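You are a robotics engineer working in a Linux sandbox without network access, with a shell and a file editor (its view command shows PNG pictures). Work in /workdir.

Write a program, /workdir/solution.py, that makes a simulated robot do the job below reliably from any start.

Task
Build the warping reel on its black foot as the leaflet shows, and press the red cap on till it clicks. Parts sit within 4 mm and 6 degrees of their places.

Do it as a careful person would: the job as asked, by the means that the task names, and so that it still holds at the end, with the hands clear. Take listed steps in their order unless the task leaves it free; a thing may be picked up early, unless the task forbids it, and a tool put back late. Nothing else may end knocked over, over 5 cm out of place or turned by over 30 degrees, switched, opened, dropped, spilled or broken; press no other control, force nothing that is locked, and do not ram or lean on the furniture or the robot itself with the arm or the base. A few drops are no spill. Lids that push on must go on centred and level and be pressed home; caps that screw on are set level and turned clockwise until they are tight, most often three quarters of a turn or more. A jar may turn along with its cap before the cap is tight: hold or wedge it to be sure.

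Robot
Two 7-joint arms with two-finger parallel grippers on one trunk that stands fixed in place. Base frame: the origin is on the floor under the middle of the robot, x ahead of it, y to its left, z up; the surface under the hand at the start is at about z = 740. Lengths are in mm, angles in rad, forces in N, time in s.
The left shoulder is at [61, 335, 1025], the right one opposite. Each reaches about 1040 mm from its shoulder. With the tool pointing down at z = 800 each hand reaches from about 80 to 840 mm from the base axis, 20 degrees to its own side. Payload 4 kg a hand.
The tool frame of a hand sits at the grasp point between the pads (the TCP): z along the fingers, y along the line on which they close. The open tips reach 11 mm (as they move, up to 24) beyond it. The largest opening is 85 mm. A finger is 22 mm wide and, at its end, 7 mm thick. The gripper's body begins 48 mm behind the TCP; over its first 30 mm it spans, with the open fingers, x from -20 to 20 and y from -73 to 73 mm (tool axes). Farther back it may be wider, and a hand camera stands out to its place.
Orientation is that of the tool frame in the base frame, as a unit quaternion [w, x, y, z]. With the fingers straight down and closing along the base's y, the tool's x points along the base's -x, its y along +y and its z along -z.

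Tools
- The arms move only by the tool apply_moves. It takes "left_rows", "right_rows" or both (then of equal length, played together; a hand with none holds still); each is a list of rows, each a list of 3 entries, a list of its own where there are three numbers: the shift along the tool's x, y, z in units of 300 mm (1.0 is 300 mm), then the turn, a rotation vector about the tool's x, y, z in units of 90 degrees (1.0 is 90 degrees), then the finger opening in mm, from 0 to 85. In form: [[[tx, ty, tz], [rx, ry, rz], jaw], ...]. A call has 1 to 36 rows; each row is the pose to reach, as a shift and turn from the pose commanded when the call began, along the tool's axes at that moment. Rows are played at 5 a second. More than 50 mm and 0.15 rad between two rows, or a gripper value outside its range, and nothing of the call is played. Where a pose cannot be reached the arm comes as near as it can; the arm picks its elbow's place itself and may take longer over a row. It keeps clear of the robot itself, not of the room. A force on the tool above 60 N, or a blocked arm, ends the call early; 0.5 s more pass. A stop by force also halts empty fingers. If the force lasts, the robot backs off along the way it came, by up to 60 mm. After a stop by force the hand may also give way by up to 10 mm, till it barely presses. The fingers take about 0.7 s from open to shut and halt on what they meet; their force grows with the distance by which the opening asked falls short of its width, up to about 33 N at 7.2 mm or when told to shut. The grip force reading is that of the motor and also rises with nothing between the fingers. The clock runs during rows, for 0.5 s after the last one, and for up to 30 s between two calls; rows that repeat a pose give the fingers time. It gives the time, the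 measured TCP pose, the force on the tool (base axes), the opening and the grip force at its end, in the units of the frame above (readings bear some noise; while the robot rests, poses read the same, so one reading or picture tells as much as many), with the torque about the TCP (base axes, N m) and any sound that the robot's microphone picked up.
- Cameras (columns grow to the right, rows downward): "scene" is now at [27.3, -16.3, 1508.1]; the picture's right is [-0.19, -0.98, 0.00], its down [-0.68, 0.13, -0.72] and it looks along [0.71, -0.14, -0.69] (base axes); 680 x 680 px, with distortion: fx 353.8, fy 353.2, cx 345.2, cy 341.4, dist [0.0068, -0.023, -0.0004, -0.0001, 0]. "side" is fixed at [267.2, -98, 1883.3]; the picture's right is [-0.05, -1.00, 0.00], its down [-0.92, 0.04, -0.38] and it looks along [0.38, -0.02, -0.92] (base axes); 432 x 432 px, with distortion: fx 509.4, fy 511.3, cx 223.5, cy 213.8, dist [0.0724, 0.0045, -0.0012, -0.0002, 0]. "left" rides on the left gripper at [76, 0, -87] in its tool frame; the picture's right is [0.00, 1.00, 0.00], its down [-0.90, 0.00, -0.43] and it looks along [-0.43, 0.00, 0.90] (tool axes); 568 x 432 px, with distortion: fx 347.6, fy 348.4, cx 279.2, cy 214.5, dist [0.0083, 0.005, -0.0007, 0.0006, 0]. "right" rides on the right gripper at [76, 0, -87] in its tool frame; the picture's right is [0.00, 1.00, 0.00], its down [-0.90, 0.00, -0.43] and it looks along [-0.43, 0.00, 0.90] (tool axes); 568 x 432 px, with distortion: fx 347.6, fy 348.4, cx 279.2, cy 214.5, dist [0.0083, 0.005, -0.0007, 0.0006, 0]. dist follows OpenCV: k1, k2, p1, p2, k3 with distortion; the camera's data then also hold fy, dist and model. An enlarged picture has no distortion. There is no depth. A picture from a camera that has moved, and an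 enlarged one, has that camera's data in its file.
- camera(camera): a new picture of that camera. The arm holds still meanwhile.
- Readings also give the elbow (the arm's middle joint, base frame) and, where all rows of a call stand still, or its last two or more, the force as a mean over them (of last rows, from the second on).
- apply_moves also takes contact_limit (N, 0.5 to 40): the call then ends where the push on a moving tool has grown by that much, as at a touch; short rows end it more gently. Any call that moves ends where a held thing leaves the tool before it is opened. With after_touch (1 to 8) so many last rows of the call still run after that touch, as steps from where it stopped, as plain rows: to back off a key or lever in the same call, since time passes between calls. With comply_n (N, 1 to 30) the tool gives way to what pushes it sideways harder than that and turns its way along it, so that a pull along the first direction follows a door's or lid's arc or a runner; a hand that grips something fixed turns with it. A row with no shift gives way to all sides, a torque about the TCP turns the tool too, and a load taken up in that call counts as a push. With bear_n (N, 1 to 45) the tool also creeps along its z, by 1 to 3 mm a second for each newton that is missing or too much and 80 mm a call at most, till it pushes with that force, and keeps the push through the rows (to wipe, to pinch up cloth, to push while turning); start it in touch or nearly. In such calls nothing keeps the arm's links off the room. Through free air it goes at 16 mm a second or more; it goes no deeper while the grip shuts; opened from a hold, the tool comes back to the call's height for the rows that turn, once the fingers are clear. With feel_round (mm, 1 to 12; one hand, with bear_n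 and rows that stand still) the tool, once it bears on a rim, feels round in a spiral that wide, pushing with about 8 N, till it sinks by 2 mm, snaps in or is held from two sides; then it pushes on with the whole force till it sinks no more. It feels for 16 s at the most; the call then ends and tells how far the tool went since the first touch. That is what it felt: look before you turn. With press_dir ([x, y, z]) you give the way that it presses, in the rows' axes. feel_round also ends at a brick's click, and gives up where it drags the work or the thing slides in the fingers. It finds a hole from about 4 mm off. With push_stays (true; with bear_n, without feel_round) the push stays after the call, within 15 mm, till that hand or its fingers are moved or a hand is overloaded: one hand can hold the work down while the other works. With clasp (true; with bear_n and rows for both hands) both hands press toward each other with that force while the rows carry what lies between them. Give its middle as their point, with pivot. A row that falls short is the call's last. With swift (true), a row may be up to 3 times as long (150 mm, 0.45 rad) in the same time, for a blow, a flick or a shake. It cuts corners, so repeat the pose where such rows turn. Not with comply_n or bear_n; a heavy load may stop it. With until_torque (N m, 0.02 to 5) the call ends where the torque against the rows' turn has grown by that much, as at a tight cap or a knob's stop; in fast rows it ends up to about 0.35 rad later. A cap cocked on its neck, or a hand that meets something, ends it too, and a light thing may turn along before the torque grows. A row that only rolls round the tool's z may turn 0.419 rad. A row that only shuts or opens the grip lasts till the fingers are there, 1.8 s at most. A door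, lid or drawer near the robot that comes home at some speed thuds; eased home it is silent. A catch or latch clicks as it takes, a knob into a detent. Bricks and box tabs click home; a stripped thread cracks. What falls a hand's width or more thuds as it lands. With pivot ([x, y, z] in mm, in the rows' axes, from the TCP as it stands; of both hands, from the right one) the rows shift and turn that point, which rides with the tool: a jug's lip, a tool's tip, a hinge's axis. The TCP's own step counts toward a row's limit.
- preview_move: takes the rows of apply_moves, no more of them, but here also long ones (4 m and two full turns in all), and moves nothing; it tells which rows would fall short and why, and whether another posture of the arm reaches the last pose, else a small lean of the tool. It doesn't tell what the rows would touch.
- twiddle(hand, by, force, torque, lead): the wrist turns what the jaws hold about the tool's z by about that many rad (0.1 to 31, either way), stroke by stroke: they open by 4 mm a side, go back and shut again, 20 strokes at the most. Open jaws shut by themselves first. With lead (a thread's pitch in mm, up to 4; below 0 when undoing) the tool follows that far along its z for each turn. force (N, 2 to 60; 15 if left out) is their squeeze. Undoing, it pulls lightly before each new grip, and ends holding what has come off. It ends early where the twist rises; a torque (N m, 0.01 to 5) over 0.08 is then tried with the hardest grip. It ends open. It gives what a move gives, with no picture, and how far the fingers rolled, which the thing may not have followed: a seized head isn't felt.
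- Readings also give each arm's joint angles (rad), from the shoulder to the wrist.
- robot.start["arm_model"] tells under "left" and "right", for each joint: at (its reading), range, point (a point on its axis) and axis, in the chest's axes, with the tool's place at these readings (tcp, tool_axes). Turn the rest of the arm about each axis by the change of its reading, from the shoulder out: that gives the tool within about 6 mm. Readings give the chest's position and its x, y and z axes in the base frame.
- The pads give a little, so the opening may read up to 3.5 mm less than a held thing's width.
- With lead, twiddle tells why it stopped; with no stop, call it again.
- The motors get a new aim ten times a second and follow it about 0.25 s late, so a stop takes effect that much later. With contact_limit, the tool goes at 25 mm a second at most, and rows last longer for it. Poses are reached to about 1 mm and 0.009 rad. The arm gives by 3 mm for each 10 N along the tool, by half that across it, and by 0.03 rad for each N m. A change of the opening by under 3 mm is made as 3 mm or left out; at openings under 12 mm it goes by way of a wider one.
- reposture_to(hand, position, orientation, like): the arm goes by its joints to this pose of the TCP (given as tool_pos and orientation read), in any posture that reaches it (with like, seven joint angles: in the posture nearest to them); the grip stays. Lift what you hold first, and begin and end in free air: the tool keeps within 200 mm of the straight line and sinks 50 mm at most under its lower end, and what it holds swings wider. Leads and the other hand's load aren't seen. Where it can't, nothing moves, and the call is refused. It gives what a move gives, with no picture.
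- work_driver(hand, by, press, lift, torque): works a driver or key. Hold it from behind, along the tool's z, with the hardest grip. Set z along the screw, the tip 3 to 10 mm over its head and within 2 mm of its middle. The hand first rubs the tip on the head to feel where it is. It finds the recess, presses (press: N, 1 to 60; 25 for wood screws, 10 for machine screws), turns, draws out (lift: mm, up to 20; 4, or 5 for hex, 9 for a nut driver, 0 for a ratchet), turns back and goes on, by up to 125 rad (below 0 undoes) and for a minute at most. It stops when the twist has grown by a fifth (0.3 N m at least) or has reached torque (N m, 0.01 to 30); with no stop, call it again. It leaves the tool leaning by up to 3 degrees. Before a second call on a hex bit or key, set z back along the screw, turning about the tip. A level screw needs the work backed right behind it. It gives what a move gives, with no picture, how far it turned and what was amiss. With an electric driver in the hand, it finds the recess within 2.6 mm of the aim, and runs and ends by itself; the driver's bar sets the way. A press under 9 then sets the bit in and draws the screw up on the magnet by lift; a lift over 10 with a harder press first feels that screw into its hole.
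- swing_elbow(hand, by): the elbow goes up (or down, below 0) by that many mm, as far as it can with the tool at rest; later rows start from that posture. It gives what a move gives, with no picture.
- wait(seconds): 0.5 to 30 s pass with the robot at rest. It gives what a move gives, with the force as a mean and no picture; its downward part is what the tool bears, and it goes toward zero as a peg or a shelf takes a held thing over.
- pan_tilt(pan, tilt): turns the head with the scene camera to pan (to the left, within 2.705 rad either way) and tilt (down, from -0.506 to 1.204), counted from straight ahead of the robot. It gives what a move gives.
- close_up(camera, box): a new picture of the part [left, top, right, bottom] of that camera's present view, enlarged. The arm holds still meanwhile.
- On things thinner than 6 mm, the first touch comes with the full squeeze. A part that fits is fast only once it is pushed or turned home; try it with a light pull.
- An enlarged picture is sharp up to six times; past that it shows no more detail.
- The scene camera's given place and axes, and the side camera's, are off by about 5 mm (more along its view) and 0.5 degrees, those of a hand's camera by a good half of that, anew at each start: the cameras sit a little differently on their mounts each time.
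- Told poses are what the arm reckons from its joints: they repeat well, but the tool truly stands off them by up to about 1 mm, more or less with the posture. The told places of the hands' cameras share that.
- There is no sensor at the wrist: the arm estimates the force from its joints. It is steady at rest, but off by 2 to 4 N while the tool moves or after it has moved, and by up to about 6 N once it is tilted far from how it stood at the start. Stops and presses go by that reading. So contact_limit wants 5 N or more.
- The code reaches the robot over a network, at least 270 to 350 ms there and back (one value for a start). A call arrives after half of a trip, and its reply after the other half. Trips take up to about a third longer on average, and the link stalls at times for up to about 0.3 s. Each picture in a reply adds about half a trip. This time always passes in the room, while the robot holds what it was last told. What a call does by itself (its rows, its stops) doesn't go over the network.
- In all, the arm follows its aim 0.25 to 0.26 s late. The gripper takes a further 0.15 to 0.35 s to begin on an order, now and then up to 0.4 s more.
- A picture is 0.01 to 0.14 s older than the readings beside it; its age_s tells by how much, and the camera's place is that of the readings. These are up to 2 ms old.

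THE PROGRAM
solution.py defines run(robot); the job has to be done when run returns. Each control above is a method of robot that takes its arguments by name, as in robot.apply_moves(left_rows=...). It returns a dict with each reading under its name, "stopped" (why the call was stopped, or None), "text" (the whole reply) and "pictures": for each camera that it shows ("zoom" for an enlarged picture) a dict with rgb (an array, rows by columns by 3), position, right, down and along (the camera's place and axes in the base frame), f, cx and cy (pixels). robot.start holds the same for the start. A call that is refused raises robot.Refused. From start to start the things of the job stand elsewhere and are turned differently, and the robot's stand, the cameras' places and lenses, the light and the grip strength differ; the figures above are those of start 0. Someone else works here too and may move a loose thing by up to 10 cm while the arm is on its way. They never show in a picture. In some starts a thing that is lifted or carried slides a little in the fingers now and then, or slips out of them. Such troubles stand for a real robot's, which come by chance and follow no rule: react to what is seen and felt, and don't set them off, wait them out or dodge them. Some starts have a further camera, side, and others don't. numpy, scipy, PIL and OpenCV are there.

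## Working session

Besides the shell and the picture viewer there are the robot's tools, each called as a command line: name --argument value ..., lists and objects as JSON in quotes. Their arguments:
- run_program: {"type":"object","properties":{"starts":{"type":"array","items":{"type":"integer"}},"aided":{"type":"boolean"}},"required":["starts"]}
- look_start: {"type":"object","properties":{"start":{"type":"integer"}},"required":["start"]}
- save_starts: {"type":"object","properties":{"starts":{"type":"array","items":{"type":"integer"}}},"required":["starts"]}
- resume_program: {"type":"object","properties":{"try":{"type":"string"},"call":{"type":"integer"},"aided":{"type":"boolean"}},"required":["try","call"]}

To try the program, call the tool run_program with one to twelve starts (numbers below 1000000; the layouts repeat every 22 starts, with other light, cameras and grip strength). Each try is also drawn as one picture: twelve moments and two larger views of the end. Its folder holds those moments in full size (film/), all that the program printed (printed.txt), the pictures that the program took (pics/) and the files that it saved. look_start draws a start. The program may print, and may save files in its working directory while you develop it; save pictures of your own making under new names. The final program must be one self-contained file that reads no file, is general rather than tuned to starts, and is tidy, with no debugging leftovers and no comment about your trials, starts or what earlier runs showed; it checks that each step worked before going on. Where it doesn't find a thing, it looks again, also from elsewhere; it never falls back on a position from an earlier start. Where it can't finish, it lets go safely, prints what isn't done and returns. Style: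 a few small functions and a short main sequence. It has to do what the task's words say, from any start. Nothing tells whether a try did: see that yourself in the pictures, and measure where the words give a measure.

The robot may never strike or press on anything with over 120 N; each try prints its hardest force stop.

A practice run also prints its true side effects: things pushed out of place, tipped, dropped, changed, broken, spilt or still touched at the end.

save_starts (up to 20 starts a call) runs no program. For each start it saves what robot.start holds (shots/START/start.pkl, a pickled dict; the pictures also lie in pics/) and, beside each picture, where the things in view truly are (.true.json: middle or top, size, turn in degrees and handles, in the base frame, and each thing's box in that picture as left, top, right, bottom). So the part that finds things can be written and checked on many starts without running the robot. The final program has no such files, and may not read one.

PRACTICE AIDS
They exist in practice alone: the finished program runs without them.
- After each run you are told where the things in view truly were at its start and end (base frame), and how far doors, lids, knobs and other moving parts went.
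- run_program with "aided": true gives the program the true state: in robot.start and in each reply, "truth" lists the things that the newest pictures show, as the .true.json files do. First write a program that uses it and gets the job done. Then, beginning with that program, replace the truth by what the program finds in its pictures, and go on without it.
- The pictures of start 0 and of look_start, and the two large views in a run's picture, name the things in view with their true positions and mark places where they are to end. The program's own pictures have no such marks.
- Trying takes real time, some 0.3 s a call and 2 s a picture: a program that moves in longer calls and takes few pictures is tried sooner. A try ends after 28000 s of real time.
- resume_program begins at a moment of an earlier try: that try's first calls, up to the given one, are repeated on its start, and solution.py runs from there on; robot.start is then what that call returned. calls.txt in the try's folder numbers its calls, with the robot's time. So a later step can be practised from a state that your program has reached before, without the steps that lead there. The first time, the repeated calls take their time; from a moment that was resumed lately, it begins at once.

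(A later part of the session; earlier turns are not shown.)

```bash
cd /workdir/dev; cat p3_find.py p4_hand.py
```

```text
# ---------------------------------------------------------------- finding things in pictures

LEAST_SCORE = {RING: 0.52, ARM: 0.63, STAVE: 0.52}


def flat_map(view, mask, z, centre, half, cell):
    """A mask laid out on a level plane round a centre (rows along x), and the place of each cell."""
    xs, ys = (np.arange(-h, h + 1, cell) + c for h, c in zip(half, centre))
    places = np.dstack([*np.meshgrid(xs, ys, indexing="ij"), np.full((len(xs), len(ys)), z)])
    return view.sample(mask, view.pixels(places)), places


def blobs(mask):
    """The mask's patches as arrays of (column, row), the largest first."""
    _, labels, stats, _ = cv2.connectedComponentsWithStats((mask > 0.5).astype(np.uint8))
    order = 1 + np.argsort(-stats[1:, cv2.CC_STAT_AREA])
    return [np.argwhere(labels == k)[:, ::-1] for k in order[:25] if stats[k, cv2.CC_STAT_AREA] > 12]


def unexplained(view, colour, known):
    """The table's pixels of a colour, but for those of known things of that colour and of the leaflet."""
    mask = view.colours[colour] * view.table
    cover = np.zeros(mask.shape, np.uint8)
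    for thing in known:
        for piece in thing.shape.pieces if thing.shape.colour in (colour, "") else ():
            outline = cv2.convexHull(np.clip(view.pixels(carry(thing.pose, piece)), -9000, 9000).astype(np.int32))
            cv2.fillConvexPoly(cover, outline, 1)
    return mask * (cv2.dilate(cover, np.ones((5, 5), np.uint8)) == 0)


def places_of(view, mask, z):
    """Where the mask's pixels lie on a level, as far as that is within the robot's range."""
    places = view.on_level(np.argwhere(mask > 0.5)[:, ::-1], z)
    return places[(np.abs(places[:, :2] - (650, 0)) < (420, 800)).all(1)]


def table_outline(view):
    """The corners of the green table top."""
    green, places = flat_map(view, view.colours["green"], TABLE_Z, (650, 0), (450, 900), 4)
    patches = blobs(cv2.erode(green, np.ones((3, 3), np.uint8)))
    cells = np.vstack([patch for patch in patches if len(patch) > len(patches[0]) / 20])
    corners = cv2.convexHull(places[cells[:, 1], cells[:, 0], :2].astype(np.float32))[:, 0]
    return np.c_[corners, np.full(len(corners), TABLE_Z)]


def dark_discs(view, centre, half):
    """Places round a centre where the foot may stand: round, largely dark patches with green round them."""
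    dark, places = flat_map(view, view.colours["grey"], TABLE_Z + 13, centre, np.add(half, 100), 3)
    green = flat_map(view, view.colours["green"], TABLE_Z + 13, centre, np.add(half, 100), 3)[0]
    radius = np.hypot(*np.mgrid[-34:35, -34:35]) * 3.0
    inside, around = (ring / ring.sum() for ring in (radius < 76, (radius > 82) & (radius < 96)))
    match = (cv2.filter2D(1 - green, -1, inside) ** 3 * cv2.filter2D(green, -1, around)
             * np.sqrt(np.abs(cv2.filter2D(dark, -1, inside))) * (np.abs(places[..., :2] - centre) < half).all(2))
    return [pose[:3, 3] - 13 * UP for pose in peaks(places.reshape(-1, 3), np.zeros(1), [match.ravel()], 50, 30, 0.2)]


def foot_places(view, foot):
    """Where the foot stood, and then the places nearby that it may have been moved to."""
    return [foot.at.copy(), *dark_discs(view, foot.at[:2], (130, 130))[:4]]


def find_foot(view):
    guesses = [Thing(FOOT, frame(place)) for place in dark_discs(view, (650, 0), (330, 550))]
    foot, score = best_of(guesses, [view], [], (5, 5, 0, 0, 0, 0), 12) if guesses else (None, 0)
    return foot if score > 0.42 else None


def find_leaflet(view, foot):
    """The leaflet, from the long pale strip that its lower edge makes on the table behind the foot."""
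    pale = np.maximum(view.colours["white"], unexplained(view, "grey", [foot])) * view.table
    strips = best_bars([view], [cv2.morphologyEx(pale, cv2.MORPH_CLOSE, np.ones((5, 5)))], [], TABLE_Z, 420, 30, 0.35)
    guesses = [Thing(LEAFLET, frame(strip[:3, 3]) @ turn(z=wrapped(bearing(strip[:3, 1]), 180)) @ shift(-15))
               for strip in strips]
    guesses = [guess for guess in guesses if carry(inv(guess.pose), foot.at)[0] < -60][:4]
    return best_of(guesses, [view], [foot], (5, 5, 0, 0, 0, 3), 20)[0] if guesses else None


def best_bars(views, masks, known, z, length, width, least):
    """Where bars of this size lie on a level, as far as the views' masks tell: their poses, the clearest first."""
    cell = max(2.0, length / 130, width / 40)
    covered = np.vstack([places_of(view, mask, z) for view, mask in zip(views, masks)])
    if len(covered) < 70:
        return []
    centre, half = (covered.min(0) + covered.max(0))[:2] / 2, np.ptp(covered, axis=0)[:2] / 2 + 60
    votes, voters = 0.004, 0.01
    for view, mask in zip(views, masks):
        flat, places = flat_map(view, mask, z, centre, half, cell)
        seen = view.shows(places.reshape(-1, 3), known).reshape(flat.shape)
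        votes, voters = votes + flat * seen, voters + seen
    level = (votes / voters).astype(np.float32)
    count = int((np.hypot(length, width) / 2 + 16) / cell)
    x, y = np.mgrid[-count:count + 1, -count:count + 1] * cell
    yaws, matches = np.arange(-90, 90, 2.5), []
    for yaw in np.radians(yaws):
        along, across = np.abs(x * np.cos(yaw) + y * np.sin(yaw)), np.abs(y * np.cos(yaw) - x * np.sin(yaw))
        bar = (along < length / 2) & (across < width / 2)
        rim = (along < length / 2 + 14) & (across < width / 2 + 12) & ~bar
        kernel = (bar / bar.sum() - 0.5 * rim / rim.sum()).astype(np.float32)
        matches.append(cv2.filter2D(level, -1, kernel, borderType=cv2.BORDER_CONSTANT))
    return peaks(places.reshape(-1, 3), yaws, np.reshape(matches, (len(yaws), -1)), length, width, least)


def peaks(places, yaws, matches, length, width, least):
    """The poses of the best matches, given for each yaw and place, that don't overlap one another."""
    yaw_at, match, poses = yaws[np.argmax(matches, 0)], np.max(matches, 0), []
    while match.max() > least and len(poses) < 8:
        poses.append(frame(places[match.argmax()]) @ turn(z=yaw_at[match.argmax()]))
        match[(np.abs(carry(inv(poses[-1]), places))[:, :2] < (length * 0.6, width)).all(1)] = 0
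    return poses


def fit_lying(shape, bar, attitudes, views, others):
    """An arm or stave along a bar that was seen on a level; either end may rest on something higher."""
    half, eye = shape.corners.max(), np.mean([view.eye for view in views], axis=0)
    slack = (4, 4, 4, 2, 2, 3) if len(views) > 1 else (4, 4, 0, 0, 0, 3)
    best, most = None, 0.0
    for rises in [(0, 0), (15, 0), (0, 15), (15, 15), (32, 0), (0, 32), (55, 0), (0, 55), (40, 40)]:
        ends = carry(bar, [(-half, 0, 0), (half, 0, 0)])
        ends += (eye - ends) * np.array(rises)[:, None] / (eye[2] - ends[:, 2:])
        along = unit(ends[1] - ends[0])
        level = frame(ends.mean(0)) @ turn(z=bearing(along)) @ turn(y=-np.degrees(np.arcsin(along[2])))
        guesses = [Thing(shape, level @ attitude) for attitude in attitudes]
        for guess in guesses:
            search([guess], views, others, 8, 3)
            slide(guess, views, others, 100)
        thing, score = best_of(guesses, views, others, slack, 2)
        best, most = (thing, score) if score > most else (best, most)
        if most > 0.7 or len(views) == 1:
            break
    least = LEAST_SCORE[shape] - 0.1 * (len(views) == 1)
    return best if most > least and colour_share(best, views, others) > 0.5 else None


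def spot_arms(views, known, earlier):
    """The arms, looked for along orange bars and where they were seen earlier."""
    masks = [unexplained(view, "orange", known) for view in views]
    bars = [bar @ shift(z=-6) for bar in best_bars(views, masks, known, TABLE_Z + 21, 260, 28, 0.45)]
    bars += [shift(*arm.at[:2], TABLE_Z + 15) @ turn(z=bearing(arm.pose[:3, 0])) for arm in earlier
             if all(Thing(ARM, bar).gap([arm.at]) > 4 for bar in bars)]
    attitudes, arms = [shift(z=2 * (roll % 180 > 0)) @ turn(x=roll) for roll in (0, 180, 90, 270)], []
    for k, bar in enumerate(bars):
        others = known + arms + [Thing(ARM, later @ shift(z=-2)) for later in bars[k + 1:]]
        arm = fit_lying(ARM, bar, attitudes, views, others)
        arms += [arm] if arm and all(other.gap([arm.at]) > 4 for other in arms) else []
    return arms


def spot_lying_staves(views, known, earlier):
    """Staves are as pale as the boards that they may lie on, so they are looked for by their outlines."""
    view, staves = views[0], []
    wood = unexplained(view, "tan", [thing for thing in known if thing.shape is not RACK])
    places = places_of(view, cv2.morphologyEx(wood, cv2.MORPH_OPEN, np.ones((3, 3))), TABLE_Z + 12)
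    places = np.unique(np.round(places / 4), axis=0) * 4
    if len(places) < 20:
        return []
    middle, yaws = view.on_level(np.array(wood.shape[::-1]) / 2, TABLE_Z + 12), np.arange(0, 180, 5)
    moves, blur = [frame(place - middle) for place in places], blur_for(3, middle, [view])
    matches = [edge_scores([Thing(STAVE, frame(middle) @ turn(z=yaw) @ turn(y=90))], [view], [], moves, blur)
               for yaw in yaws]
    bars = [shift(*stave.at[:2], TABLE_Z + 12) @ turn(z=bearing(stave.pose[:3, 2])) for stave in earlier
            if abs(stave.pose[2, 2]) < 0.7]
    for bar in bars + peaks(places, yaws, matches, 120, 14, 0.3):
        staves.append(fit_lying(STAVE, bar, [turn(y=90)], views, known))
    staves = [stave for stave in staves if stave and stave.clearance(known) > -4]
    staves.sort(key=lambda stave: -likeness([stave], views, known))
    return [stave for k, stave in enumerate(staves) if all(other.gap([stave.at]) > 4 for other in staves[:k])]


def round_places(views, shape, known, area):
    """The places of patches of the shape's colour that are about as large as it is, in all the views."""
    def rays(view):
        for patch in blobs(unexplained(view, shape.colour, known)):
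            distance = norm(view.on_level(patch.mean(0), TABLE_Z + 11) - view.eye)
            if 0.2 < len(patch) * (distance / view.f) ** 2 / area < 2.2:
                yield view.rays(patch.mean(0))

    places = []
    for bundle in product(*(list(islice(rays(view), 4)) for view in views)):
        across = [np.eye(3) - np.outer(ray, ray) for ray in bundle]
        level = 1e-4 * np.outer(UP, UP)
        place = np.linalg.solve(sum(across) + level, sum(plane @ view.eye for plane, view in zip(across, views))
                                + level @ UP * (TABLE_Z + 11))
        if -15 < place[2] - TABLE_Z < 220 and norm(across[0] @ (place - views[0].eye)) < 8:
            places.append(place)
    return places


def spot_ring(views, known, earlier):
    """The ring; in bright light its patch may merge with a board in one of the views."""
    slack = (4, 4, 5, 10, 10, 0) if len(views) > 1 else (4, 4, 0, 0, 0, 0)
    places = round_places(views, RING, known, 2300) + [ring.at for ring in earlier]
    places += [place for view in views if len(views) > 1 for place in round_places([view], RING, known, 2300)]
    if not places:
        return []
    ring, score = best_of([Thing(RING, frame(place)) for place in places], views, known, slack, 14)
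    if len(views) > 1:
        leans = [(0, 0)] + list(product((10, 25), range(0, 360, 90)))
        ring, score = best_of(leaning(RING, ring.at, leans), views, known, slack, 2)
    return [ring] if score > 0.45 and colour_share(ring, views, known) > 0.45 else []


def spot_cap(views, known, earlier):
    """The cap; it may lie any way up, so many attitudes are tried."""
    places = round_places(views, CAP, known, 420)
    if len(views) == 1 or not places + earlier:
        return [Thing(CAP, frame(place)) for place in places[:1]]
    leans = [(0, 0), (180, 0)] + [(tilt, heading) for tilt, step in ((25, 60), (50, 40), (88, 20), (150, 60))
                                  for heading in range(0, 360, step)]
    guesses = leaning(CAP, places[0] if places else earlier[0].at, leans)
    guesses.sort(key=lambda cap: -edge_scores([cap], views, known, [np.eye(4)], blur_for(1.5, cap.at, views))[0])
    cap, score = best_of(guesses[:10], views, known, (2, 2, 2, 20, 20, 20), 2)
    return [cap] if score > 0.4 and colour_share(cap, views, known) > 0.5 else []


def leaning(shape, place, leans):
    return [Thing(shape, frame(place) @ turn(z=heading) @ turn(y=tilt)) for tilt, heading in leans]


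def spot_on_seat(shape, seat, views, known):
    """The part that sits on this seat. An arm may instead rest higher on the axle, or have sunk to the lower cross."""
    def doubles(arm):
        return any(other.shape is ARM and abs(arm.at[2] - other.at[2]) < 12
                   and abs(arm.pose[:3, 0] @ other.pose[:3, 0]) > 0.5 for other in known)

    levels = {seat[2, 3], seat[2, 3] + 17, TABLE_Z + LOWER_CROSS + 18} if shape is ARM else [seat[2, 3]]
    guesses = [Thing(shape, shift(z=level - seat[2, 3]) @ seat) for level in levels]
    if shape is STAVE:
        guesses.append(Thing(shape, seat))
        sway(guesses[-1], views, known)
    for guess in guesses if shape is ARM else ():
        search([guess], views, known, 0, 90)
    part, score = best_of(guesses, views, known, (2, 2, 4, 2, 2, 3 * (shape is ARM)), 4,
                          lambda parts, *seen: 0 if shape is ARM and doubles(parts[0]) else likeness(parts, *seen))
    return [part] if score > LEAST_SCORE[shape] and colour_share(part, views, known) > 0.4 else []


def rack_score(racks, views, others):
    """Like the edge score, with something added for staves that stand in the rack's holes."""
    staves = [Thing(STAVE, racks[0].pose @ shift(*hole)) for hole in RACK_HOLES]
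    return edge_score(racks, views, others) + edge_scores(staves, views, [*racks, *others], [np.eye(4)], 2.0)[0] / 3


def find_rack(view, known):
    """The stave rack: a pale wooden plate with a block on it."""
    wood = cv2.morphologyEx(unexplained(view, "tan", known), cv2.MORPH_OPEN, np.ones((3, 3)))
    plates = best_bars([view], [wood], known, TABLE_Z + 6, 210, 160, 0.45)[:3]
    guesses = [Thing(RACK, plate @ shift(z=-6) @ turn(z=yaw)) for plate in plates for yaw in (0, 90, 180, 270)]
    if not guesses:
        return None
    for guess in guesses:
        search([guess], [view], known, 20, 12)
    rack, score = best_of(guesses, [view], known, (4, 4, 0, 0, 0, 3), 4, rack_score)
    return rack if score > 0.55 else None


def staves_in(rack, views, known):
    """The staves that stand in the rack."""
    staves = [Thing(STAVE, rack.pose @ shift(*hole)) for hole in RACK_HOLES]
    for stave in sorted(staves, key=lambda stave: norm(stave.at - views[0].eye)):
        others = known + [other for other in staves if other is not stave]
        if not refit(stave, views, others, 0, (1, 1, 1, 1, 1, 0), 0.45) or colour_share(stave, views, others) < 0.6:
            staves.remove(stave)
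    return staves


# ---------------------------------------------------------------- the hands

class Trouble(Exception):
    """A step went wrong, and has to be tried afresh."""


def width_across(shape, tool):
    """How wide a part is between the fingers, given the tool's pose in the part's own axes."""
< truncated lines 274-303 >
...))]
                joints += slope @ np.linalg.solve(slope.T @ slope + 0.001 * np.eye(6), miss)
            upper_arm, reach = points[[3, 5]] - points[1]
            droop = np.radians(angle_between(np.cross(reach, upper_arm), np.cross(reach, UP)))
            room = np.minimum(joints - self.ends[:, 0], self.ends[:, 1] - joints) * (1, 1, 1, 5, 1, 3, 1)
            leeway.append(min(room.min(), 1.7 - droop))
        return np.array(leeway)


class Hand:
    """One arm with its gripper and its camera. Both hands share the newest readings."""

    def __init__(self, robot, name, readings):
        self.robot, self.name, self.readings = robot, name, readings
        self.side = 1 if name == "left" else -1
        chest = frame(readings["chest position"], np.transpose(readings["chest axes"]))
        self.linkage = Linkage(robot.start["arm_model"][name], chest)
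        self.shoulder = self.linkage.points[1]
        self.aim, self.opening = self.pose, 85.0
        self.correction = np.eye(4)
        self.held, self.grip, self.heard = None, None, set()
        self.rest = shift(400, 560 * self.side, 1030) @ pointing(30 * self.side, 15)

    @property
    def pose(self):
        w, x, y, z = self.readings[self.name + "_orientation"]
        return frame(self.readings[self.name + "_tool_pos"], Rotation.from_quat([x, y, z, w]).as_matrix())

    @property
    def width(self):
        return self.readings[self.name + "_gripper_width"]

    @property
    def joints(self):
        return np.array(self.readings[self.name + "_joint angles"])

    def note(self, reply):
        self.readings.update(reply)
        self.heard |= {sound for sound in ("snap", "click") if sound in reply["text"]}
        if self.held:
            self.held.pose = self.pose @ self.grip
        return reply

    def play(self, poses, **options):
        """Plays the poses as rows; tells whether they ran to the end."""
        rows = []
        for pose in poses:
            way = inv(self.aim) @ pose
            rows.append([list(way[:3, 3] / 300), list(turn_of(way) / 90), float(self.opening)])
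        reply = self.note(self.robot.apply_moves(**{self.name + "_rows": rows}, **options))
        if not (reply["stopped"] or options) and span(poses[-1], self.pose) > 5:
            self.note(self.robot.wait(seconds=0.5))
        miss = inv(poses[-1]) @ self.pose
        arrived = not reply["stopped"] and norm(miss[:3, 3]) < 5 and norm(turn_of(miss)) < 3
        if arrived and "bear_n" not in options:
            self.aim = poses[-1]
        elif options and "measured one" not in str(reply["stopped"]) and norm(turn_of(miss)) < 1:
            self.aim = frame(self.pose[:3, 3], poses[-1][:3, :3])
        else:
            self.aim = self.pose
        if self.held and (self.width < width_across(self.held.shape, inv(self.grip)) - 5
                          or "left the tool" in str(reply["stopped"])):
            part, self.held = self.held, None
            raise Trouble(f"the {part.shape.name} slipped out of the fingers")
        return arrived

    def move(self, *targets, step=45.0, pause=0):
        """Moves straight from pose to pose, starting and ending softly; tells whether it got there."""
        poses = []
        for start, end in zip((self.aim, *targets), targets):
            way = inv(start) @ end
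            count = int(np.ceil(1.57 * max(norm(way[:3, 3]) / step, norm(turn_of(way)) / 8) - 0.01))
            poses += [between(start, end, (1 - np.cos(np.pi * (k + 1) / count)) / 2) for k in range(count)]
            poses += [end] * (count > 0 and end is not targets[-1])
        poses += [targets[-1]] * pause
        return all(self.play(poses[k:k + 36]) for k in range(0, len(poses), 36))

    def feel_to(self, target, force, speed=25.0):
        """Moves toward a pose till the push grows by a force; tells whether the way was free."""
        count = int(np.ceil(span(self.aim, target) / (speed / 5) + 0.01))
        poses = [between(self.aim, target, (k + 1) / count) for k in range(count)]
        return all(self.play(poses[k:k + 36], contact_limit=force) for k in range(0, count, 36))

    def feel(self, way, force, speed=25.0):
        return self.feel_to(frame(way) @ self.aim, force, speed)

    def press(self, force, **options):
        """Pushes straight down with a force."""
        self.play([self.aim] * 6, bear_n=force, press_dir=list(-self.aim[2, :3]), **options)

    def wriggle(self, depth, radius=2.4):
        """Goes down on a narrow helix, so that edges which lie on each other find their gap without force."""
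        steps = [turn(z=45 * k) @ shift(radius * min(k / 3, 1, (34 - k) / 3), 0, -depth * k / 34) for k in range(1, 35)]
        return self.play([frame(step[:3, 3]) @ self.aim for step in steps], contact_limit=16)

    def settle(self, target, within=0.35):
        """Corrects what the arm's joints leave over, till the measured pose is the target."""
        for gain in (1.0, 0.8, 0.7, 0.7, 0.6):
            miss = inv(self.pose) @ target
            if norm(miss[:3, 3]) < within and norm(turn_of(miss)) < 0.4:
                break
            self.play([between(self.aim, self.aim @ miss, gain)] * 2)
        self.take_bearings()

    def take_bearings(self):
        """Reckons from the measured place again, so that small errors of the rows don't add up."""
        self.aim = frame(self.pose[:3, 3], self.aim[:3, :3])

    def set_fingers(self, opening):
        self.opening = opening
        self.play([self.aim] * 3)

    def facing(self, pose):
        """How far the tool is rolled from having its camera away from the shoulder."""
        return wrapped(heading_of(pose) - self.outward(pose[:3, 3] - WRIST_BEHIND * pose[:3, 2]))

    def reaches(self, pose, spare=17.0):
        """Whether the arm, with its elbow up, gets to a pose with some reach to spare."""
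        wrist = pose[:3, 3] - WRIST_BEHIND * pose[:3, 2] - self.shoulder
        length = norm(wrist)
        if not 260 + spare < length < UPPER_ARM + FOREARM - spare or wrist[0] < 140:
            return False
        along = (length ** 2 + FOREARM ** 2 - UPPER_ARM ** 2) / (2 * length)
        forearm = along * unit(wrist) - np.sqrt(FOREARM ** 2 - along ** 2) * unit(UP - wrist * wrist[2] / length ** 2)
        return angle_between(forearm, pose[:3, 2]) < 120 - spare / 2 and abs(self.facing(pose)) < 160 - spare

    def outward(self, point):
        """The heading from the shoulder to a point."""
        return bearing(point - self.shoulder)

    def solids(self, pose, opening=None):
        """The hand at a pose with what it holds, or empty with a given opening."""
        if opening is not None:
            return hand_at(pose, opening)
        if self.held:
            return [*hand_at(pose, self.width), Thing(self.held.shape, pose @ self.grip)]
        return hand_at(pose, self.opening)

    def clearance(self, pose, things, opening=None):
        """The least distance of the hand at a pose, and of what it holds, from the things and the table."""
        return min(min(solid.clearance(things), solid.lowest() - TABLE_Z) for solid in self.solids(pose, opening))

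    def at_height(self, pose, height):
        """The pose with its lowest point this high over the table, drawn in as far as the arm's reach requires."""
        rise = TABLE_Z + height - min(solid.lowest() for solid in self.solids(pose))
        pose = shift(z=rise if self.held else max(rise, 0)) @ pose
        inward = unit((self.shoulder - pose[:3, 3] + WRIST_BEHIND * pose[:3, 2]) * (1, 1, 0))
        drawn = (frame(inward * way) @ pose for way in range(0, 200, 10))
        return next((near for near in drawn if self.reaches(near)), pose)

    def ways(self, target, things):
        """The ways to the target that keep clear of the things: high with an empty hand, and low with a load."""
        start = self.aim
        ends = [(pose, self.clearance(pose, things)) for pose in (start, target)]

        def free(*poses):
            for a, b in zip(poses, poses[1:]):
                count = int(np.ceil(span(a, b) / 14))
                for k in sorted(range(1, count + 1), key=lambda k: -(k & -k)):
                    pose = between(a, b, k / count)
                    margin = min(16, *(gap - 1.5 + 0.04 * span(end, pose) for end, gap in ends))
                    if not (self.reaches(pose, 6) or span(start, pose) < 60) or self.clearance(pose, things) < margin:
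                        return False
            return True

        def way_out(pose, height):
            steps = [pose @ shift(z=-way) for way in (0, 50, 110)]
            steps += [aside(pose, swing, way) for way in (50, 100, 160) for swing in (180, 135, -135, 90, -90, 0)]
            ways = ([pose, step, self.at_height(step, height)] for step in steps)
            return next((way for way in ways if free(*way)), None)

        if span(start, target) < 260 and free(start, target):
            yield [target]
        for height in (55, 90, 130, 175, 220, 270) if self.held else (225, 270, 180, 130, 310):
            if (leave := way_out(start, height)) and (arrive := way_out(target, height)):
                yield from (leave[1:] + via + arrive[::-1] for via in self.detours(leave[-1], arrive[-1], height)
                            if free(leave[-1], *via, arrive[-1]))

    def detours(self, start, end, height):
        """Poses to pass between two others, so that the wrist can go round its straight position on either side."""
        def held(pose, swing=0, tilt=12):
            return self.at_height(frame(pose[:3, 3]) @ pointing(self.outward(pose[:3, 3]) + swing, tilt), height)

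        middle = between(start, end, 0.5)
        yield from ([], [held(middle)], [held(start), held(end)])
        for swing in (45, -45):
            yield from ([held(middle, swing, 35)], [held(start, swing, 40), held(start, swing, 10), held(end)])

    def ease(self, poses):
        """The least leeway of the arm on a way, less what it lacks at the start, or else that at the end."""
        steps = [between(a, b, share) for a, b in zip([self.aim, *poses], poses)
                 for share in np.linspace(0, 1, 2 + int(span(a, b) / 20))]
        leeway = np.min([self.linkage.leeway(self.joints, steps, sway) for sway in (-0.25, 0.25)], axis=0)
        return min(leeway.min() + max(0.45 - leeway[0], 0), leeway[-1])

    def easiest(self, target, things, onward):
        """The first way that leaves the arm in a good posture, also for the poses that follow, or else the best."""
        best, most = None, -np.inf
        for way in islice(self.ways(target, things), 18):
            ease = self.ease([*way, *onward])
            best, most = (way, ease) if ease > most + 0.05 else (best, most)
            if most > 0.35:
                break
        if best is None:
            raise Trouble(f"there is no free way for the {self.name} hand")
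        return best, most

    def way_to(self, target, things, onward):
        """The way to the target. An empty hand whose arm is wound up first rises high and unwinds it."""
        way, ease = self.easiest(target, things, onward)
        if ease < 0.1 and not self.held:
            self.move(*next(self.ways(self.at_height(self.aim, 380), things), [self.aim]))
            self.straighten()
            way, ease = self.easiest(target, things, onward)
            if ease < -0.1:
                raise Trouble(f"the {self.name} arm would run out of travel")
        return way

    def travel(self, target, things, onward=(), pause=0):
        """Goes to the target, setting out afresh if it strays without having touched anything."""
        for _ in range(2):
            if self.move(*self.way_to(target, things, onward), step=32 if self.held else 48, pause=pause):
                return self.take_bearings()
            if self.readings["stopped"]:
                break
        raise Trouble(f"the {self.name} hand was held up on its way")

    def straighten(self):
        """Goes to the rest pose by the joints, with the elbow up and the wrist unwound."""
        x, y, z, w = Rotation.from_matrix(self.rest[:3, :3]).as_quat()
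        posture = [-0.6, 0.1, 0.0, 1.9, 0.0, 0.9, 0.1]
        if np.abs(self.joints - posture).max() > 0.45 and self.pose[2, 3] > TABLE_Z + 280:
            with suppress(self.robot.Refused):
                self.note(self.robot.reposture_to(hand=self.name, position=list(self.rest[:3, 3]),
                                                  orientation=[w, x, y, z], like=posture))
                self.aim = self.pose

    def park(self, things):
        if span(self.aim, self.rest) > 20:
            self.travel(self.rest, things)
            self.straighten()

    def camera_pose(self, pose):
        return pose @ CAMERA_MOUNT @ self.correction

    def view(self, points=None):
        """A picture from the hand's camera: whole, or enlarged to show some points."""
        whole = self.robot.start["pictures"][self.name]
        part = points is not None and zoom_box(whole, self.camera_pose(self.pose), points)
        if part and part[2] - part[0] < 0.9 * whole["rgb"].shape[1]:
            picture = self.robot.close_up(camera=self.name, box=part)["pictures"]["zoom"]
        else:
            picture = self.robot.camera(camera=self.name)["pictures"][self.name]
        return View(picture, self.correction, hand_at(self.pose, self.width))

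    def viewpoints(self, point, things, distances, tilts=(28, 40, 15, 55), swing=0.0, sidestep=0.0):
        """A pose from which the camera sees the point, or two that step aside by a share of the distance, or none."""
        for distance, tilt, off in product(distances, tilts, (0, 25, -25, 50, -50, 80, -80)):
            pose = pointing(self.outward(point) + swing + off, tilt)
            camera = self.camera_pose(pose)
            pose[:3, 3] = point - camera[:3, 3] - distance * unit(camera[:3, 2] - 0.1 * camera[:3, 1])
            stands = [pose @ shift(y=y * distance) for y in {-sidestep, sidestep}]
            if all(self.reaches(stand) and self.clearance(stand, things) > 20 and not any(
                    thing.hides(np.array([point]), self.camera_pose(stand)[:3, 3], 6)[0] for thing in things
                    if thing.gap([point]) > 8) for stand in stands):
                return sorted(stands, key=lambda stand: norm(stand[:3, 3] - self.aim[:3, 3]))
        return []


def zoom_box(picture, camera_pose, points):
    """The part of a camera's picture that shows these points."""
    size, local = np.array(picture["rgb"].shape[1::-1]), carry(inv(camera_pose), points)
    pixels = picture["f"] * local[:, :2] / np.maximum(local[:, 2:], 1) + (picture["cx"], picture["cy"])
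    half = size / 2 * np.clip((np.ptp(pixels, axis=0) / size).max(), 1 / 6, 1)
    middle = np.clip((pixels.min(0) + pixels.max(0)) / 2, half, size - half)
    return [int(round(value)) for value in (*(middle - half), *(middle + half))]
```

```bash
cd /workdir/dev; cat p5_grip.py p6_bench.py
```

```text
# ---------------------------------------------------------------- choosing grips

HOVER = 42.0
BEST_TILT = {RING: 55, ARM: 35, STAVE: 28, CAP: 20}
TILTS = (-35, -28, -20, -8, 8, 20, 28, 35, 42, 48, 52, 55, 58)


def level_frame(thing):
    """The thing's pose, turned by quarter turns so that its z points most nearly up."""
    pose = thing.pose if thing.shape is ARM else thing.pose @ turn(z=bearing(thing.pose[2]))
    quarters = [turn(x, y) for x, y in ((0, 0), (180, 0), (90, 0), (-90, 0), (0, 90), (0, -90))]
    return max((pose @ quarter for quarter in quarters), key=lambda level: level[2, 2])


def low_grip(tilt, width, height, depth):
    """The tool's pose round a spot: the pads' lowest corner at a height, and their middle at a depth over it."""
    pose, slope = pointing(0, tilt), np.tan(np.radians(abs(tilt)))
    ahead = (min(depth / slope, 22 * np.hypot(1, slope) - depth * slope) - depth * slope) / 2 * np.sign(tilt)
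    corner = carry(pose, (-11 * np.sign(tilt), 0, tip_reach(width)))
    return frame((-ahead, 0, height) - corner) @ pose


def grips(thing):
    """The ways to take a part as it lies, each as a cost and the tool's pose in the part's own axes."""
    level = inv(thing.pose) @ level_frame(thing)
    on_end = thing.shape is not ARM and abs(level[2, 2]) > 0.9
    for heading in range(0, 360, 15 if on_end else 90):
        side = level @ turn(z=heading)
        length, width, height = np.abs(carry(inv(side), thing.shape.corners)).max(0)
        if width > 30 or (thing.shape is not ARM and abs(side[2, 1]) > 0.5):
            continue
        if height > 30:
            yield from ((0, side @ shift(z=height - 32) @ pointing(0, tilt) @ shift(z=-6)) for tilt in TILTS)
            continue
        backs = {ARM: ((0, 46), (1.5, 58), (3, 72), (5, 98)), STAVE: ((0, 44), (0, -44), (3, 0))}.get(
            thing.shape, ((0, 0),) if on_end else ((0, 0), (1, 3), (1, -3), (3, 6), (3, -6)))
        for tilt, (cost, back), lift in product(TILTS, backs, (0, 1, 2, 3) if on_end else (0, 2)):
            tool = low_grip(tilt, 2 * width, min(0.275 * height, 2.2) + lift - height, min(height, 8))
            yield cost + 1.2 * lift, side @ shift(-back) @ tool


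def variants(shape, pose):
    """All the poses that look the same as this one."""
    flips = [pose, pose @ turn(x=180)] if shape in (RING, STAVE) else [pose]
    return [flip @ turn(z=spin) for flip in flips for spin in range(0, 360, 180 if shape is ARM else 15)]


def tilt_of(tool):
    """How far the fingers are tilted from straight down toward the camera's side."""
    return np.degrees(np.arctan2(tool[2, 0], -tool[2, 2]))


def awkwardness(hand, pose, rise):
    """The cost of coming down to a pose: for a rolled wrist, a stretched or cramped arm and slanting jaws."""
    if abs(pose[2, 1]) > 0.4 or not -42 < tilt_of(pose) < 72 or not (
            hand.reaches(pose) and hand.reaches(shift(z=rise + 8) @ pose)):
        return np.inf
    stretch = norm(pose[:3, 3] - WRIST_BEHIND * pose[:3, 2] - hand.shoulder)
    return (hand.facing(pose) / 50) ** 2 + max(stretch - 670, 380 - stretch, 0) / 25 + 4 * abs(pose[2, 1])


def crowding(hand, pose, opening, things, rise):
    """The cost of the things that the open hand passes on its way straight down to a pose."""
    gap = 7.0
    for z in (0, *np.linspace(9, rise, 2 + int(rise / 30))):
        gap = min(gap, hand.clearance(shift(z=z) @ pose, things, opening) + 6.5 * (z == 0))
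        if gap < (7 if z == 0 else 1.5):
            return np.inf
    return 1.5 * (7 - gap)


def cheapest(options, further_cost):
    """Of (cost, option), the least total cost and its option, working out further costs only where needed."""
    least, best = np.inf, None
    for cost, option in sorted(options, key=lambda option: option[0]):
        if cost >= least - 0.3:
            break
        total = cost + further_cost(option)
        least, best = (total, option) if total < least else (least, best)
    return least, best


class Goal:
    """A place to bring a part to: straight down from `rise` over it, with the camera on top if it is a seat."""

    def __init__(self, shape, pose, rise, is_seat):
        self.shape, self.pose, self.rise, self.is_seat = shape, pose, rise, is_seat
        self.variants = np.array(variants(shape, pose))

    def tilt_costs(self, tool):
        """For each variant of the goal, the cost of the tilt that the tool would have there."""
        tools = (self.variants @ tool).transpose(1, 2, 0)
        tilts, level = tilt_of(tools), np.abs(tools[2, 1]) < 0.3
        if self.is_seat:
            return np.where(level & (tilts > 14) & (tilts < 72), np.abs(tilts - BEST_TILT[self.shape]) / 5, np.inf)
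        return np.where(level & (tilts > -42) & (tilts < 62), 0.0, np.inf)

    def best(self, hand, tool, things):
        """The cost of bringing the part here with this grip, and the variant of the goal to take for it."""
        opening = width_across(self.shape, tool) + 10
        options = [(awkwardness(hand, pose @ tool, self.rise), pose)
                   for cost, pose in zip(self.tilt_costs(tool), self.variants)
                   if cost < np.inf and hand.reaches(aside(pose @ tool, 180, 70 * self.is_seat, self.rise))]
        return cheapest(options, lambda pose: crowding(hand, pose @ tool, opening, things, self.rise))


def best_grip(hand, thing, tools, goal, things, balked):
    """The cost and the best of these grips with which the hand can both take the part and bring it to the goal."""
    onward, options = {}, []
    for cost, tool in tools:
        cost += goal.tilt_costs(tool).min()
        if cost < np.inf and all(span(pose, thing.pose @ tool) > 40 for pose in balked):
            options.append((cost + awkwardness(hand, thing.pose @ tool, HOVER), tool))

    def further_cost(tool):
        alike = tuple(np.round([*tool[2], norm(tool[:2, 3])], 2))
        if alike not in onward:
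            onward[alike] = goal.best(hand, tool, things)[0]
        if onward[alike] == np.inf:
            return np.inf
        return onward[alike] + crowding(hand, thing.pose @ tool, width_across(thing.shape, tool) + 13, things, HOVER)

    return cheapest(options, further_cost)


# ---------------------------------------------------------------- the work bench

ORDER = (RING, ARM, ARM, STAVE, STAVE, STAVE, STAVE, ARM, ARM, CAP)


class Bench:
    """What is known of the things on the table, and the looks that keep it up to date."""

    def __init__(self, robot):
        self.robot, readings = robot, dict(robot.start)
        self.left, self.right = self.hands = Hand(robot, "left", readings), Hand(robot, "right", readings)
        self.head_picture = self.overview = self.table = self.foot = self.leaflet = self.rack = None
        self.head_correction = np.eye(4)
        self.built, self.loose, self.balked = [], [], []
        self.begun = 0

    def parts(self, shape):
        return [part for part in self.built if part.shape is shape]

    def fixed(self):
        return [thing for thing in (self.foot, self.leaflet, self.rack, *self.built) if thing]

    def things(self, but=None):
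        return [thing for thing in self.fixed() + self.loose if thing is not but]

    def next_shape(self):
        return ORDER[len(self.built)] if len(self.built) < len(ORDER) else None

    def missing(self, shape):
        """How many parts of this shape are neither on the reel nor known to lie somewhere."""
        return ORDER.count(shape) - sum(part.shape is shape for part in self.built + self.loose)

    def in_doubt(self):
        """Whether the next part has been taken already, so that it may have got onto its seat."""
        return self.begun > len(self.built)

    def hands_for(self, point):
        return sorted(self.hands, key=lambda hand: norm(point - hand.shoulder))

    def on_axle(self, part):
        """Whether a part is well down the axle, where it would jam if it were simply pulled up."""
        return (part.shape in (RING, ARM) and norm((part.at - self.foot.at)[:2]) < 8
                and part.at[2] < TABLE_Z + UPPER_CROSS - 10)

    def bring_in(self, hand):
        """Gets the other hand out of this one's way."""
        for other in self.hands:
            if other is not hand:
                other.park(self.things())

    def get_ready(self):
        """Gets a first overview, and sets all three cameras right by the foot."""
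        self.find_fixtures()
        self.survey()
        for hand in self.hands:
            self.calibrate(hand)
        measured = self.foot.at.copy()
        self.survey()
        offset, eye = frame(measured - self.foot.at), View(self.head_picture).pose
        if norm(offset[:3, 3]) > 30:
            raise Trouble("the foot is not where it was")
        self.head_correction = inv(eye) @ offset @ eye @ self.head_correction
        self.table = carry(offset, self.table)
        move_all(self.things(), offset)

    def find_fixtures(self):
        """Finds the table, the foot and the leaflet with the head's camera."""
        for hand in self.hands:
            if self.foot is None:
                hand.move(frame(hand.rest[:3, 3], hand.aim[:3, :3]))
                hand.straighten()
            hand.park(self.things())
        for pan, tilt in ((0, 0.85), (0.15, 0.7), (-0.15, 0.95)):
            self.left.note(self.robot.pan_tilt(pan=pan, tilt=tilt))
            self.head_picture = self.robot.camera(camera="scene")["pictures"]["scene"]
            view = View(self.head_picture, self.head_correction)
            self.table, self.foot = table_outline(view), find_foot(view)
            self.leaflet = self.foot and find_leaflet(view.keep_to(self.table), self.foot)
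            if self.leaflet:
                return
        raise Trouble("the foot and the leaflet are not in sight")

    def calibrate(self, hand):
        """Works out how the hand's camera sits on its mount, from looks at the foot."""
        self.bring_in(hand)
        marks, sights = np.array([(0, 0, 12), (0, 0, AXLE_TOP - 8)]), []
        for swing, tilt, distance in ((0, 45, 300), (45, 58, 230), (0, 28, 290), (-45, 58, 230)):
            for pose in hand.viewpoints(self.foot.at + 80 * UP, self.things(), (distance, distance + 40),
                                        (tilt, tilt + 10), swing):
                hand.travel(pose, self.things(), pause=1)
                view = hand.view()
                guesses = [Thing(FOOT, frame(place)) for place in foot_places(view, self.foot)]
                foot = best_of(guesses, [view], [], (5, 5, 5, 0, 0, 0), 12)[0]
                if fit([foot], [view], [], (5, 5, 5, 1, 1, 0)) > 0.5:
                    sights.append((view.pose, carry(inv(view.pose) @ foot.pose, marks)))
                    self.foot.pose = shift(*foot.at[:2], TABLE_Z)
        if len(sights) < 2:
            raise Trouble(f"the {hand.name} hand's camera doesn't see the foot")

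        def misses(values):
            correction, foot = shift(*values[:3]) @ turn(*values[3:6]), shift(*values[6:], TABLE_Z)
            errors = [(carry(inv(pose @ correction) @ foot, marks) - seen) / (0.5, 0.5, 0.8) for pose, seen in sights]
            return np.r_[np.ravel(errors), values[:6] / (2, 2, 3, 0.25, 0.25, 0.25)]

        values = least_squares(misses, np.r_[np.zeros(6), self.foot.at[:2]], loss="soft_l1").x
        if np.abs(misses(values)).max() > 7:
            raise Trouble("the foot has moved between two looks")
        hand.correction = hand.correction @ shift(*values[:3]) @ turn(*values[3:6])
        self.foot.pose = shift(*values[6:], TABLE_Z)

    def survey(self):
        """Looks over the whole table with the head's camera, with both hands out of the way."""
        for hand in self.hands:
            hand.park(self.things())
        corners = box((400, 880), self.foot.at[1] + np.array([-560, 620]), (TABLE_Z,))
        part = zoom_box(self.head_picture, View(self.head_picture).pose, corners)
        picture = self.robot.close_up(camera="scene", box=part)["pictures"]["zoom"]
        self.overview = View(picture, self.head_correction).keep_to(self.table)
        self.follow_foot(self.overview, [])
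        self.follow_arms([self.overview], [], 180)
        self.scan([self.overview], ARM)
        self.rack = find_rack(self.overview, [thing for thing in self.things(but=self.rack)
                                              if thing.shape is not STAVE or thing in self.built]) or self.rack
        for shape in (RING, CAP, STAVE):
            self.scan([self.overview], shape)

    def inspect(self, point, shape, close):
        """Looks at a place from two sides with a hand's camera, and notes the parts of this shape there."""
        radius = {RING: 75, CAP: 50}.get(shape) if close else None
        distances, sidestep = ((200, 250, 300, 350), 0.4) if radius else ((300, 350, 400), 0.25)
        for hand in self.hands_for(point):
            stands, views = hand.viewpoints(point, self.things(), distances, sidestep=sidestep), []
            for pose in stands:
                self.bring_in(hand)
                hand.travel(pose, self.things())
                views.append(hand.view(radius and ball(point, radius)).keep_to(self.table))
            if views:
                if self.rack:
                    refit(self.rack, views, self.things(but=self.rack), 8, (3, 3, 0, 0, 0, 1), 0.5)
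                return self.scan(views, shape, point if radius or shape in (ARM, STAVE) else None)

    def scan(self, views, shape, focus=None):
        """Replaces what is known of the loose parts of this shape by what the views show.

        Close views that are aimed at a focus make sure of the parts that are there, or that they show whole.
        """
        def aimed_at(pose):
            return focus is not None and norm((pose[:3, 3] - focus)[:2]) < 60

        def whole(part):
            return all(view.shows(carry(part.pose, shape.skin)).mean() > 0.7 for view in views)

        seated = []
        if self.in_doubt() and shape is self.next_shape() and shape is not CAP:
            seated = self.check_seat(views, aimed_at(self.seat().pose))
        known = [thing for thing in self.things() if thing in self.fixed() or thing.shape is not shape]
        earlier = [old for old in self.loose if old.shape is shape]
        in_sight = [old for old in earlier if all(view.shows(ball(old.at, 12), known).any() for view in views)]
        wanted = ORDER.count(shape) - len(self.parts(shape))
        found = seated + (staves_in(self.rack, views, known + seated) if shape is STAVE and self.rack else [])
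        if len(found) < wanted:
            spot = {ARM: spot_arms, RING: spot_ring, CAP: spot_cap, STAVE: spot_lying_staves}[shape]
            found += spot(views, known + found, in_sight)
        for part in found:
            part.sure = aimed_at(part.pose) or (focus is not None and whole(part) and part not in seated)
            part.score = likeness([part], views, known)
        found += [old for old in earlier if not (old in in_sight and whole(old))
                  and all(norm(new.at - old.at) > 22 for new in found + self.parts(shape))]
        found.sort(key=lambda part: -part.score)
        self.loose = [thing for thing in self.loose if thing.shape is not shape] + found[:wanted]

    def take_stock(self):
        """Looks afresh at everything, and from close by at a seat that a part may have got onto."""
        count = len(self.built)
        self.survey()
        if self.in_doubt():
            self.inspect(self.seat().pose[:3, 3], self.next_shape(), True)
        if len(self.built) > count:
            self.survey()

    def check_seat(self, views, sure, seat=None):
        """Looks for the next part at its seat. If it surely sits right it counts to the reel, and else it is given."""
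        shape, seat = self.next_shape(), self.seat().pose if seat is None else seat
        found = spot_on_seat(shape, seat, views, self.fixed())
        for part in found if sure else ():
            spin = turn_of(inv(seat) @ part.pose)[2] * (shape is ARM)
            if (abs(part.at[2] - seat[2, 3]) < 5 and angle_between(part.pose[:3, 2], seat[:3, 2]) < 7
                    and (abs(spin) < 20 or not self.parts(ARM))):
                self.built.append(Thing(shape, seat @ turn(z=spin)))
                return []
        return found

    def follow_foot(self, view, others):
        """Brings the place of the reel up to date, unless the hand hides the foot."""
        reel = [self.foot, *self.built]
        hidden = view.shows(carry(self.foot.pose, FOOT_RIM), reel + others).mean() < 0.3
        if hidden and view.hand and self.next_shape() is STAVE:
            return None
        for place in foot_places(view, self.foot):
            foot, *built = (Thing(thing.shape, frame(place - self.foot.at) @ thing.pose) for thing in reel)
            if refit(foot, [view], others + built, 12, (3, 3, 0, 0, 0, 0), 0.42):
                return move_all(reel, frame((foot.at - self.foot.at) * (1, 1, 0)))
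        raise Trouble("the foot is not where it was")

    def follow_arms(self, views, others, spin=25):
        """Brings the turn of each arm of the reel up to date."""
        arms, staves = self.parts(ARM), self.parts(STAVE)
        if arms:
            search(arms + staves, views[:1], others + [self.foot], 0, spin)
        for side in range(min(len(arms), 2)):
            group = arms[side::2] + staves[2 * side:2 * side + 2]
            rest = others + [part for part in (self.foot, *self.built) if part not in group]
            search(group, views, rest, 0, 3)
            fit(group, views, rest, (0, 0, 0, 0, 0, 1))

    def seat(self):
        """Where the next part belongs."""
        shape, arms = self.next_shape(), self.parts(ARM)
        count = len(self.parts(shape))
        if shape is STAVE:
            hole = carry(arms[count // 2].pose, (HOLE_X * (1 - 2 * (count % 2)), 0, 0))
            return Goal(shape, shift(*hole[:2], TABLE_Z + LOWER_CROSS + 69), 25, True)
        level = {RING: BOSS_TOP + 4, CAP: CAP_LEVEL, ARM: LOWER_CROSS if count < 2 else UPPER_CROSS}[shape]
        pose = shift(*self.foot.at[:2], TABLE_Z + level)
        if shape is ARM:
            yaw = bearing(arms[max(count - 2, 0)].pose[:3, 0]) + 90 * (count == 1) if count else self.first_yaw()
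            pose = pose @ turn(z=yaw) @ turn(x=180 * (count % 2))
        return Goal(shape, pose, TABLE_Z + AXLE_TOP + 8 - Thing(shape, pose).lowest(), True)

    def first_yaw(self):
        """The turn for the lower cross that is clear of the leaflet and within the left hand's reach."""
        def cost(yaw):
            poses = [shift(*self.foot.at[:2], TABLE_Z + LOWER_CROSS) @ turn(z=yaw + side) for side in (0, 90)]
            room = min(Thing(ARM, pose).clearance([self.leaflet, *filter(None, [self.rack])]) for pose in poses)
            tools = [pose @ shift(-53, 0, 18) @ pointing(0, 42) for pose in poses]
            return (30 - room) / 3 + sum(min(awkwardness(self.left, tool, 176), 50) for tool in tools)

        return min(range(-110, 0, 5), key=cost)

    def resting_places(self, shape):
        """Where a part can be put down: in the rack, or on the bare table in ways that may lead to a better grip."""
        for hole in RACK_HOLES if shape is STAVE and self.rack else ():
            if Thing(STAVE, self.rack.pose @ shift(*hole)).clearance(self.things(but=self.rack)) > 15:
                yield Goal(shape, self.rack.pose @ shift(*hole), 25, False)
        attitudes = {RING: [turn()], STAVE: [turn(y=90)], CAP: [turn(), turn(y=90)],
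                     ARM: [turn(x=180 * (len(self.parts(ARM)) % 2)), turn(y=90)]}[shape]
        spots = sorted(product((470, 530), range(-400, 401, 100)), key=lambda at: abs(abs(at[1]) - 240) + at[0] / 2)
        for attitude in attitudes:
            yaws = (0,) if attitude[2, 2] > 0.9 and shape is not ARM else (0, 90, 180, 270, 45, 135, 225, 315)
            for yaw, side in product(yaws, (1, -1)):
                poses = (shift(*spot, TABLE_Z - Thing(shape, attitude).lowest()) @ turn(z=yaw) @ attitude
                         for spot in spots if spot[1] * side > 0)
                yield from (Goal(shape, pose, HOVER, False) for pose in islice(filter(
                    lambda pose: self.is_bare(Thing(shape, pose)), poses), 1))

    def is_bare(self, thing):
        """Whether the table is bare under and round a thing."""
        ground = np.vstack([carry(thing.pose, thing.shape.skin) + step for step in ball(0, 30)])
        ground[:, 2] = TABLE_Z
        green = self.overview.sample(self.overview.colours["green"], self.overview.pixels(ground))
        return green.mean() > 0.97 and thing.clearance(self.things()) >= 30
```

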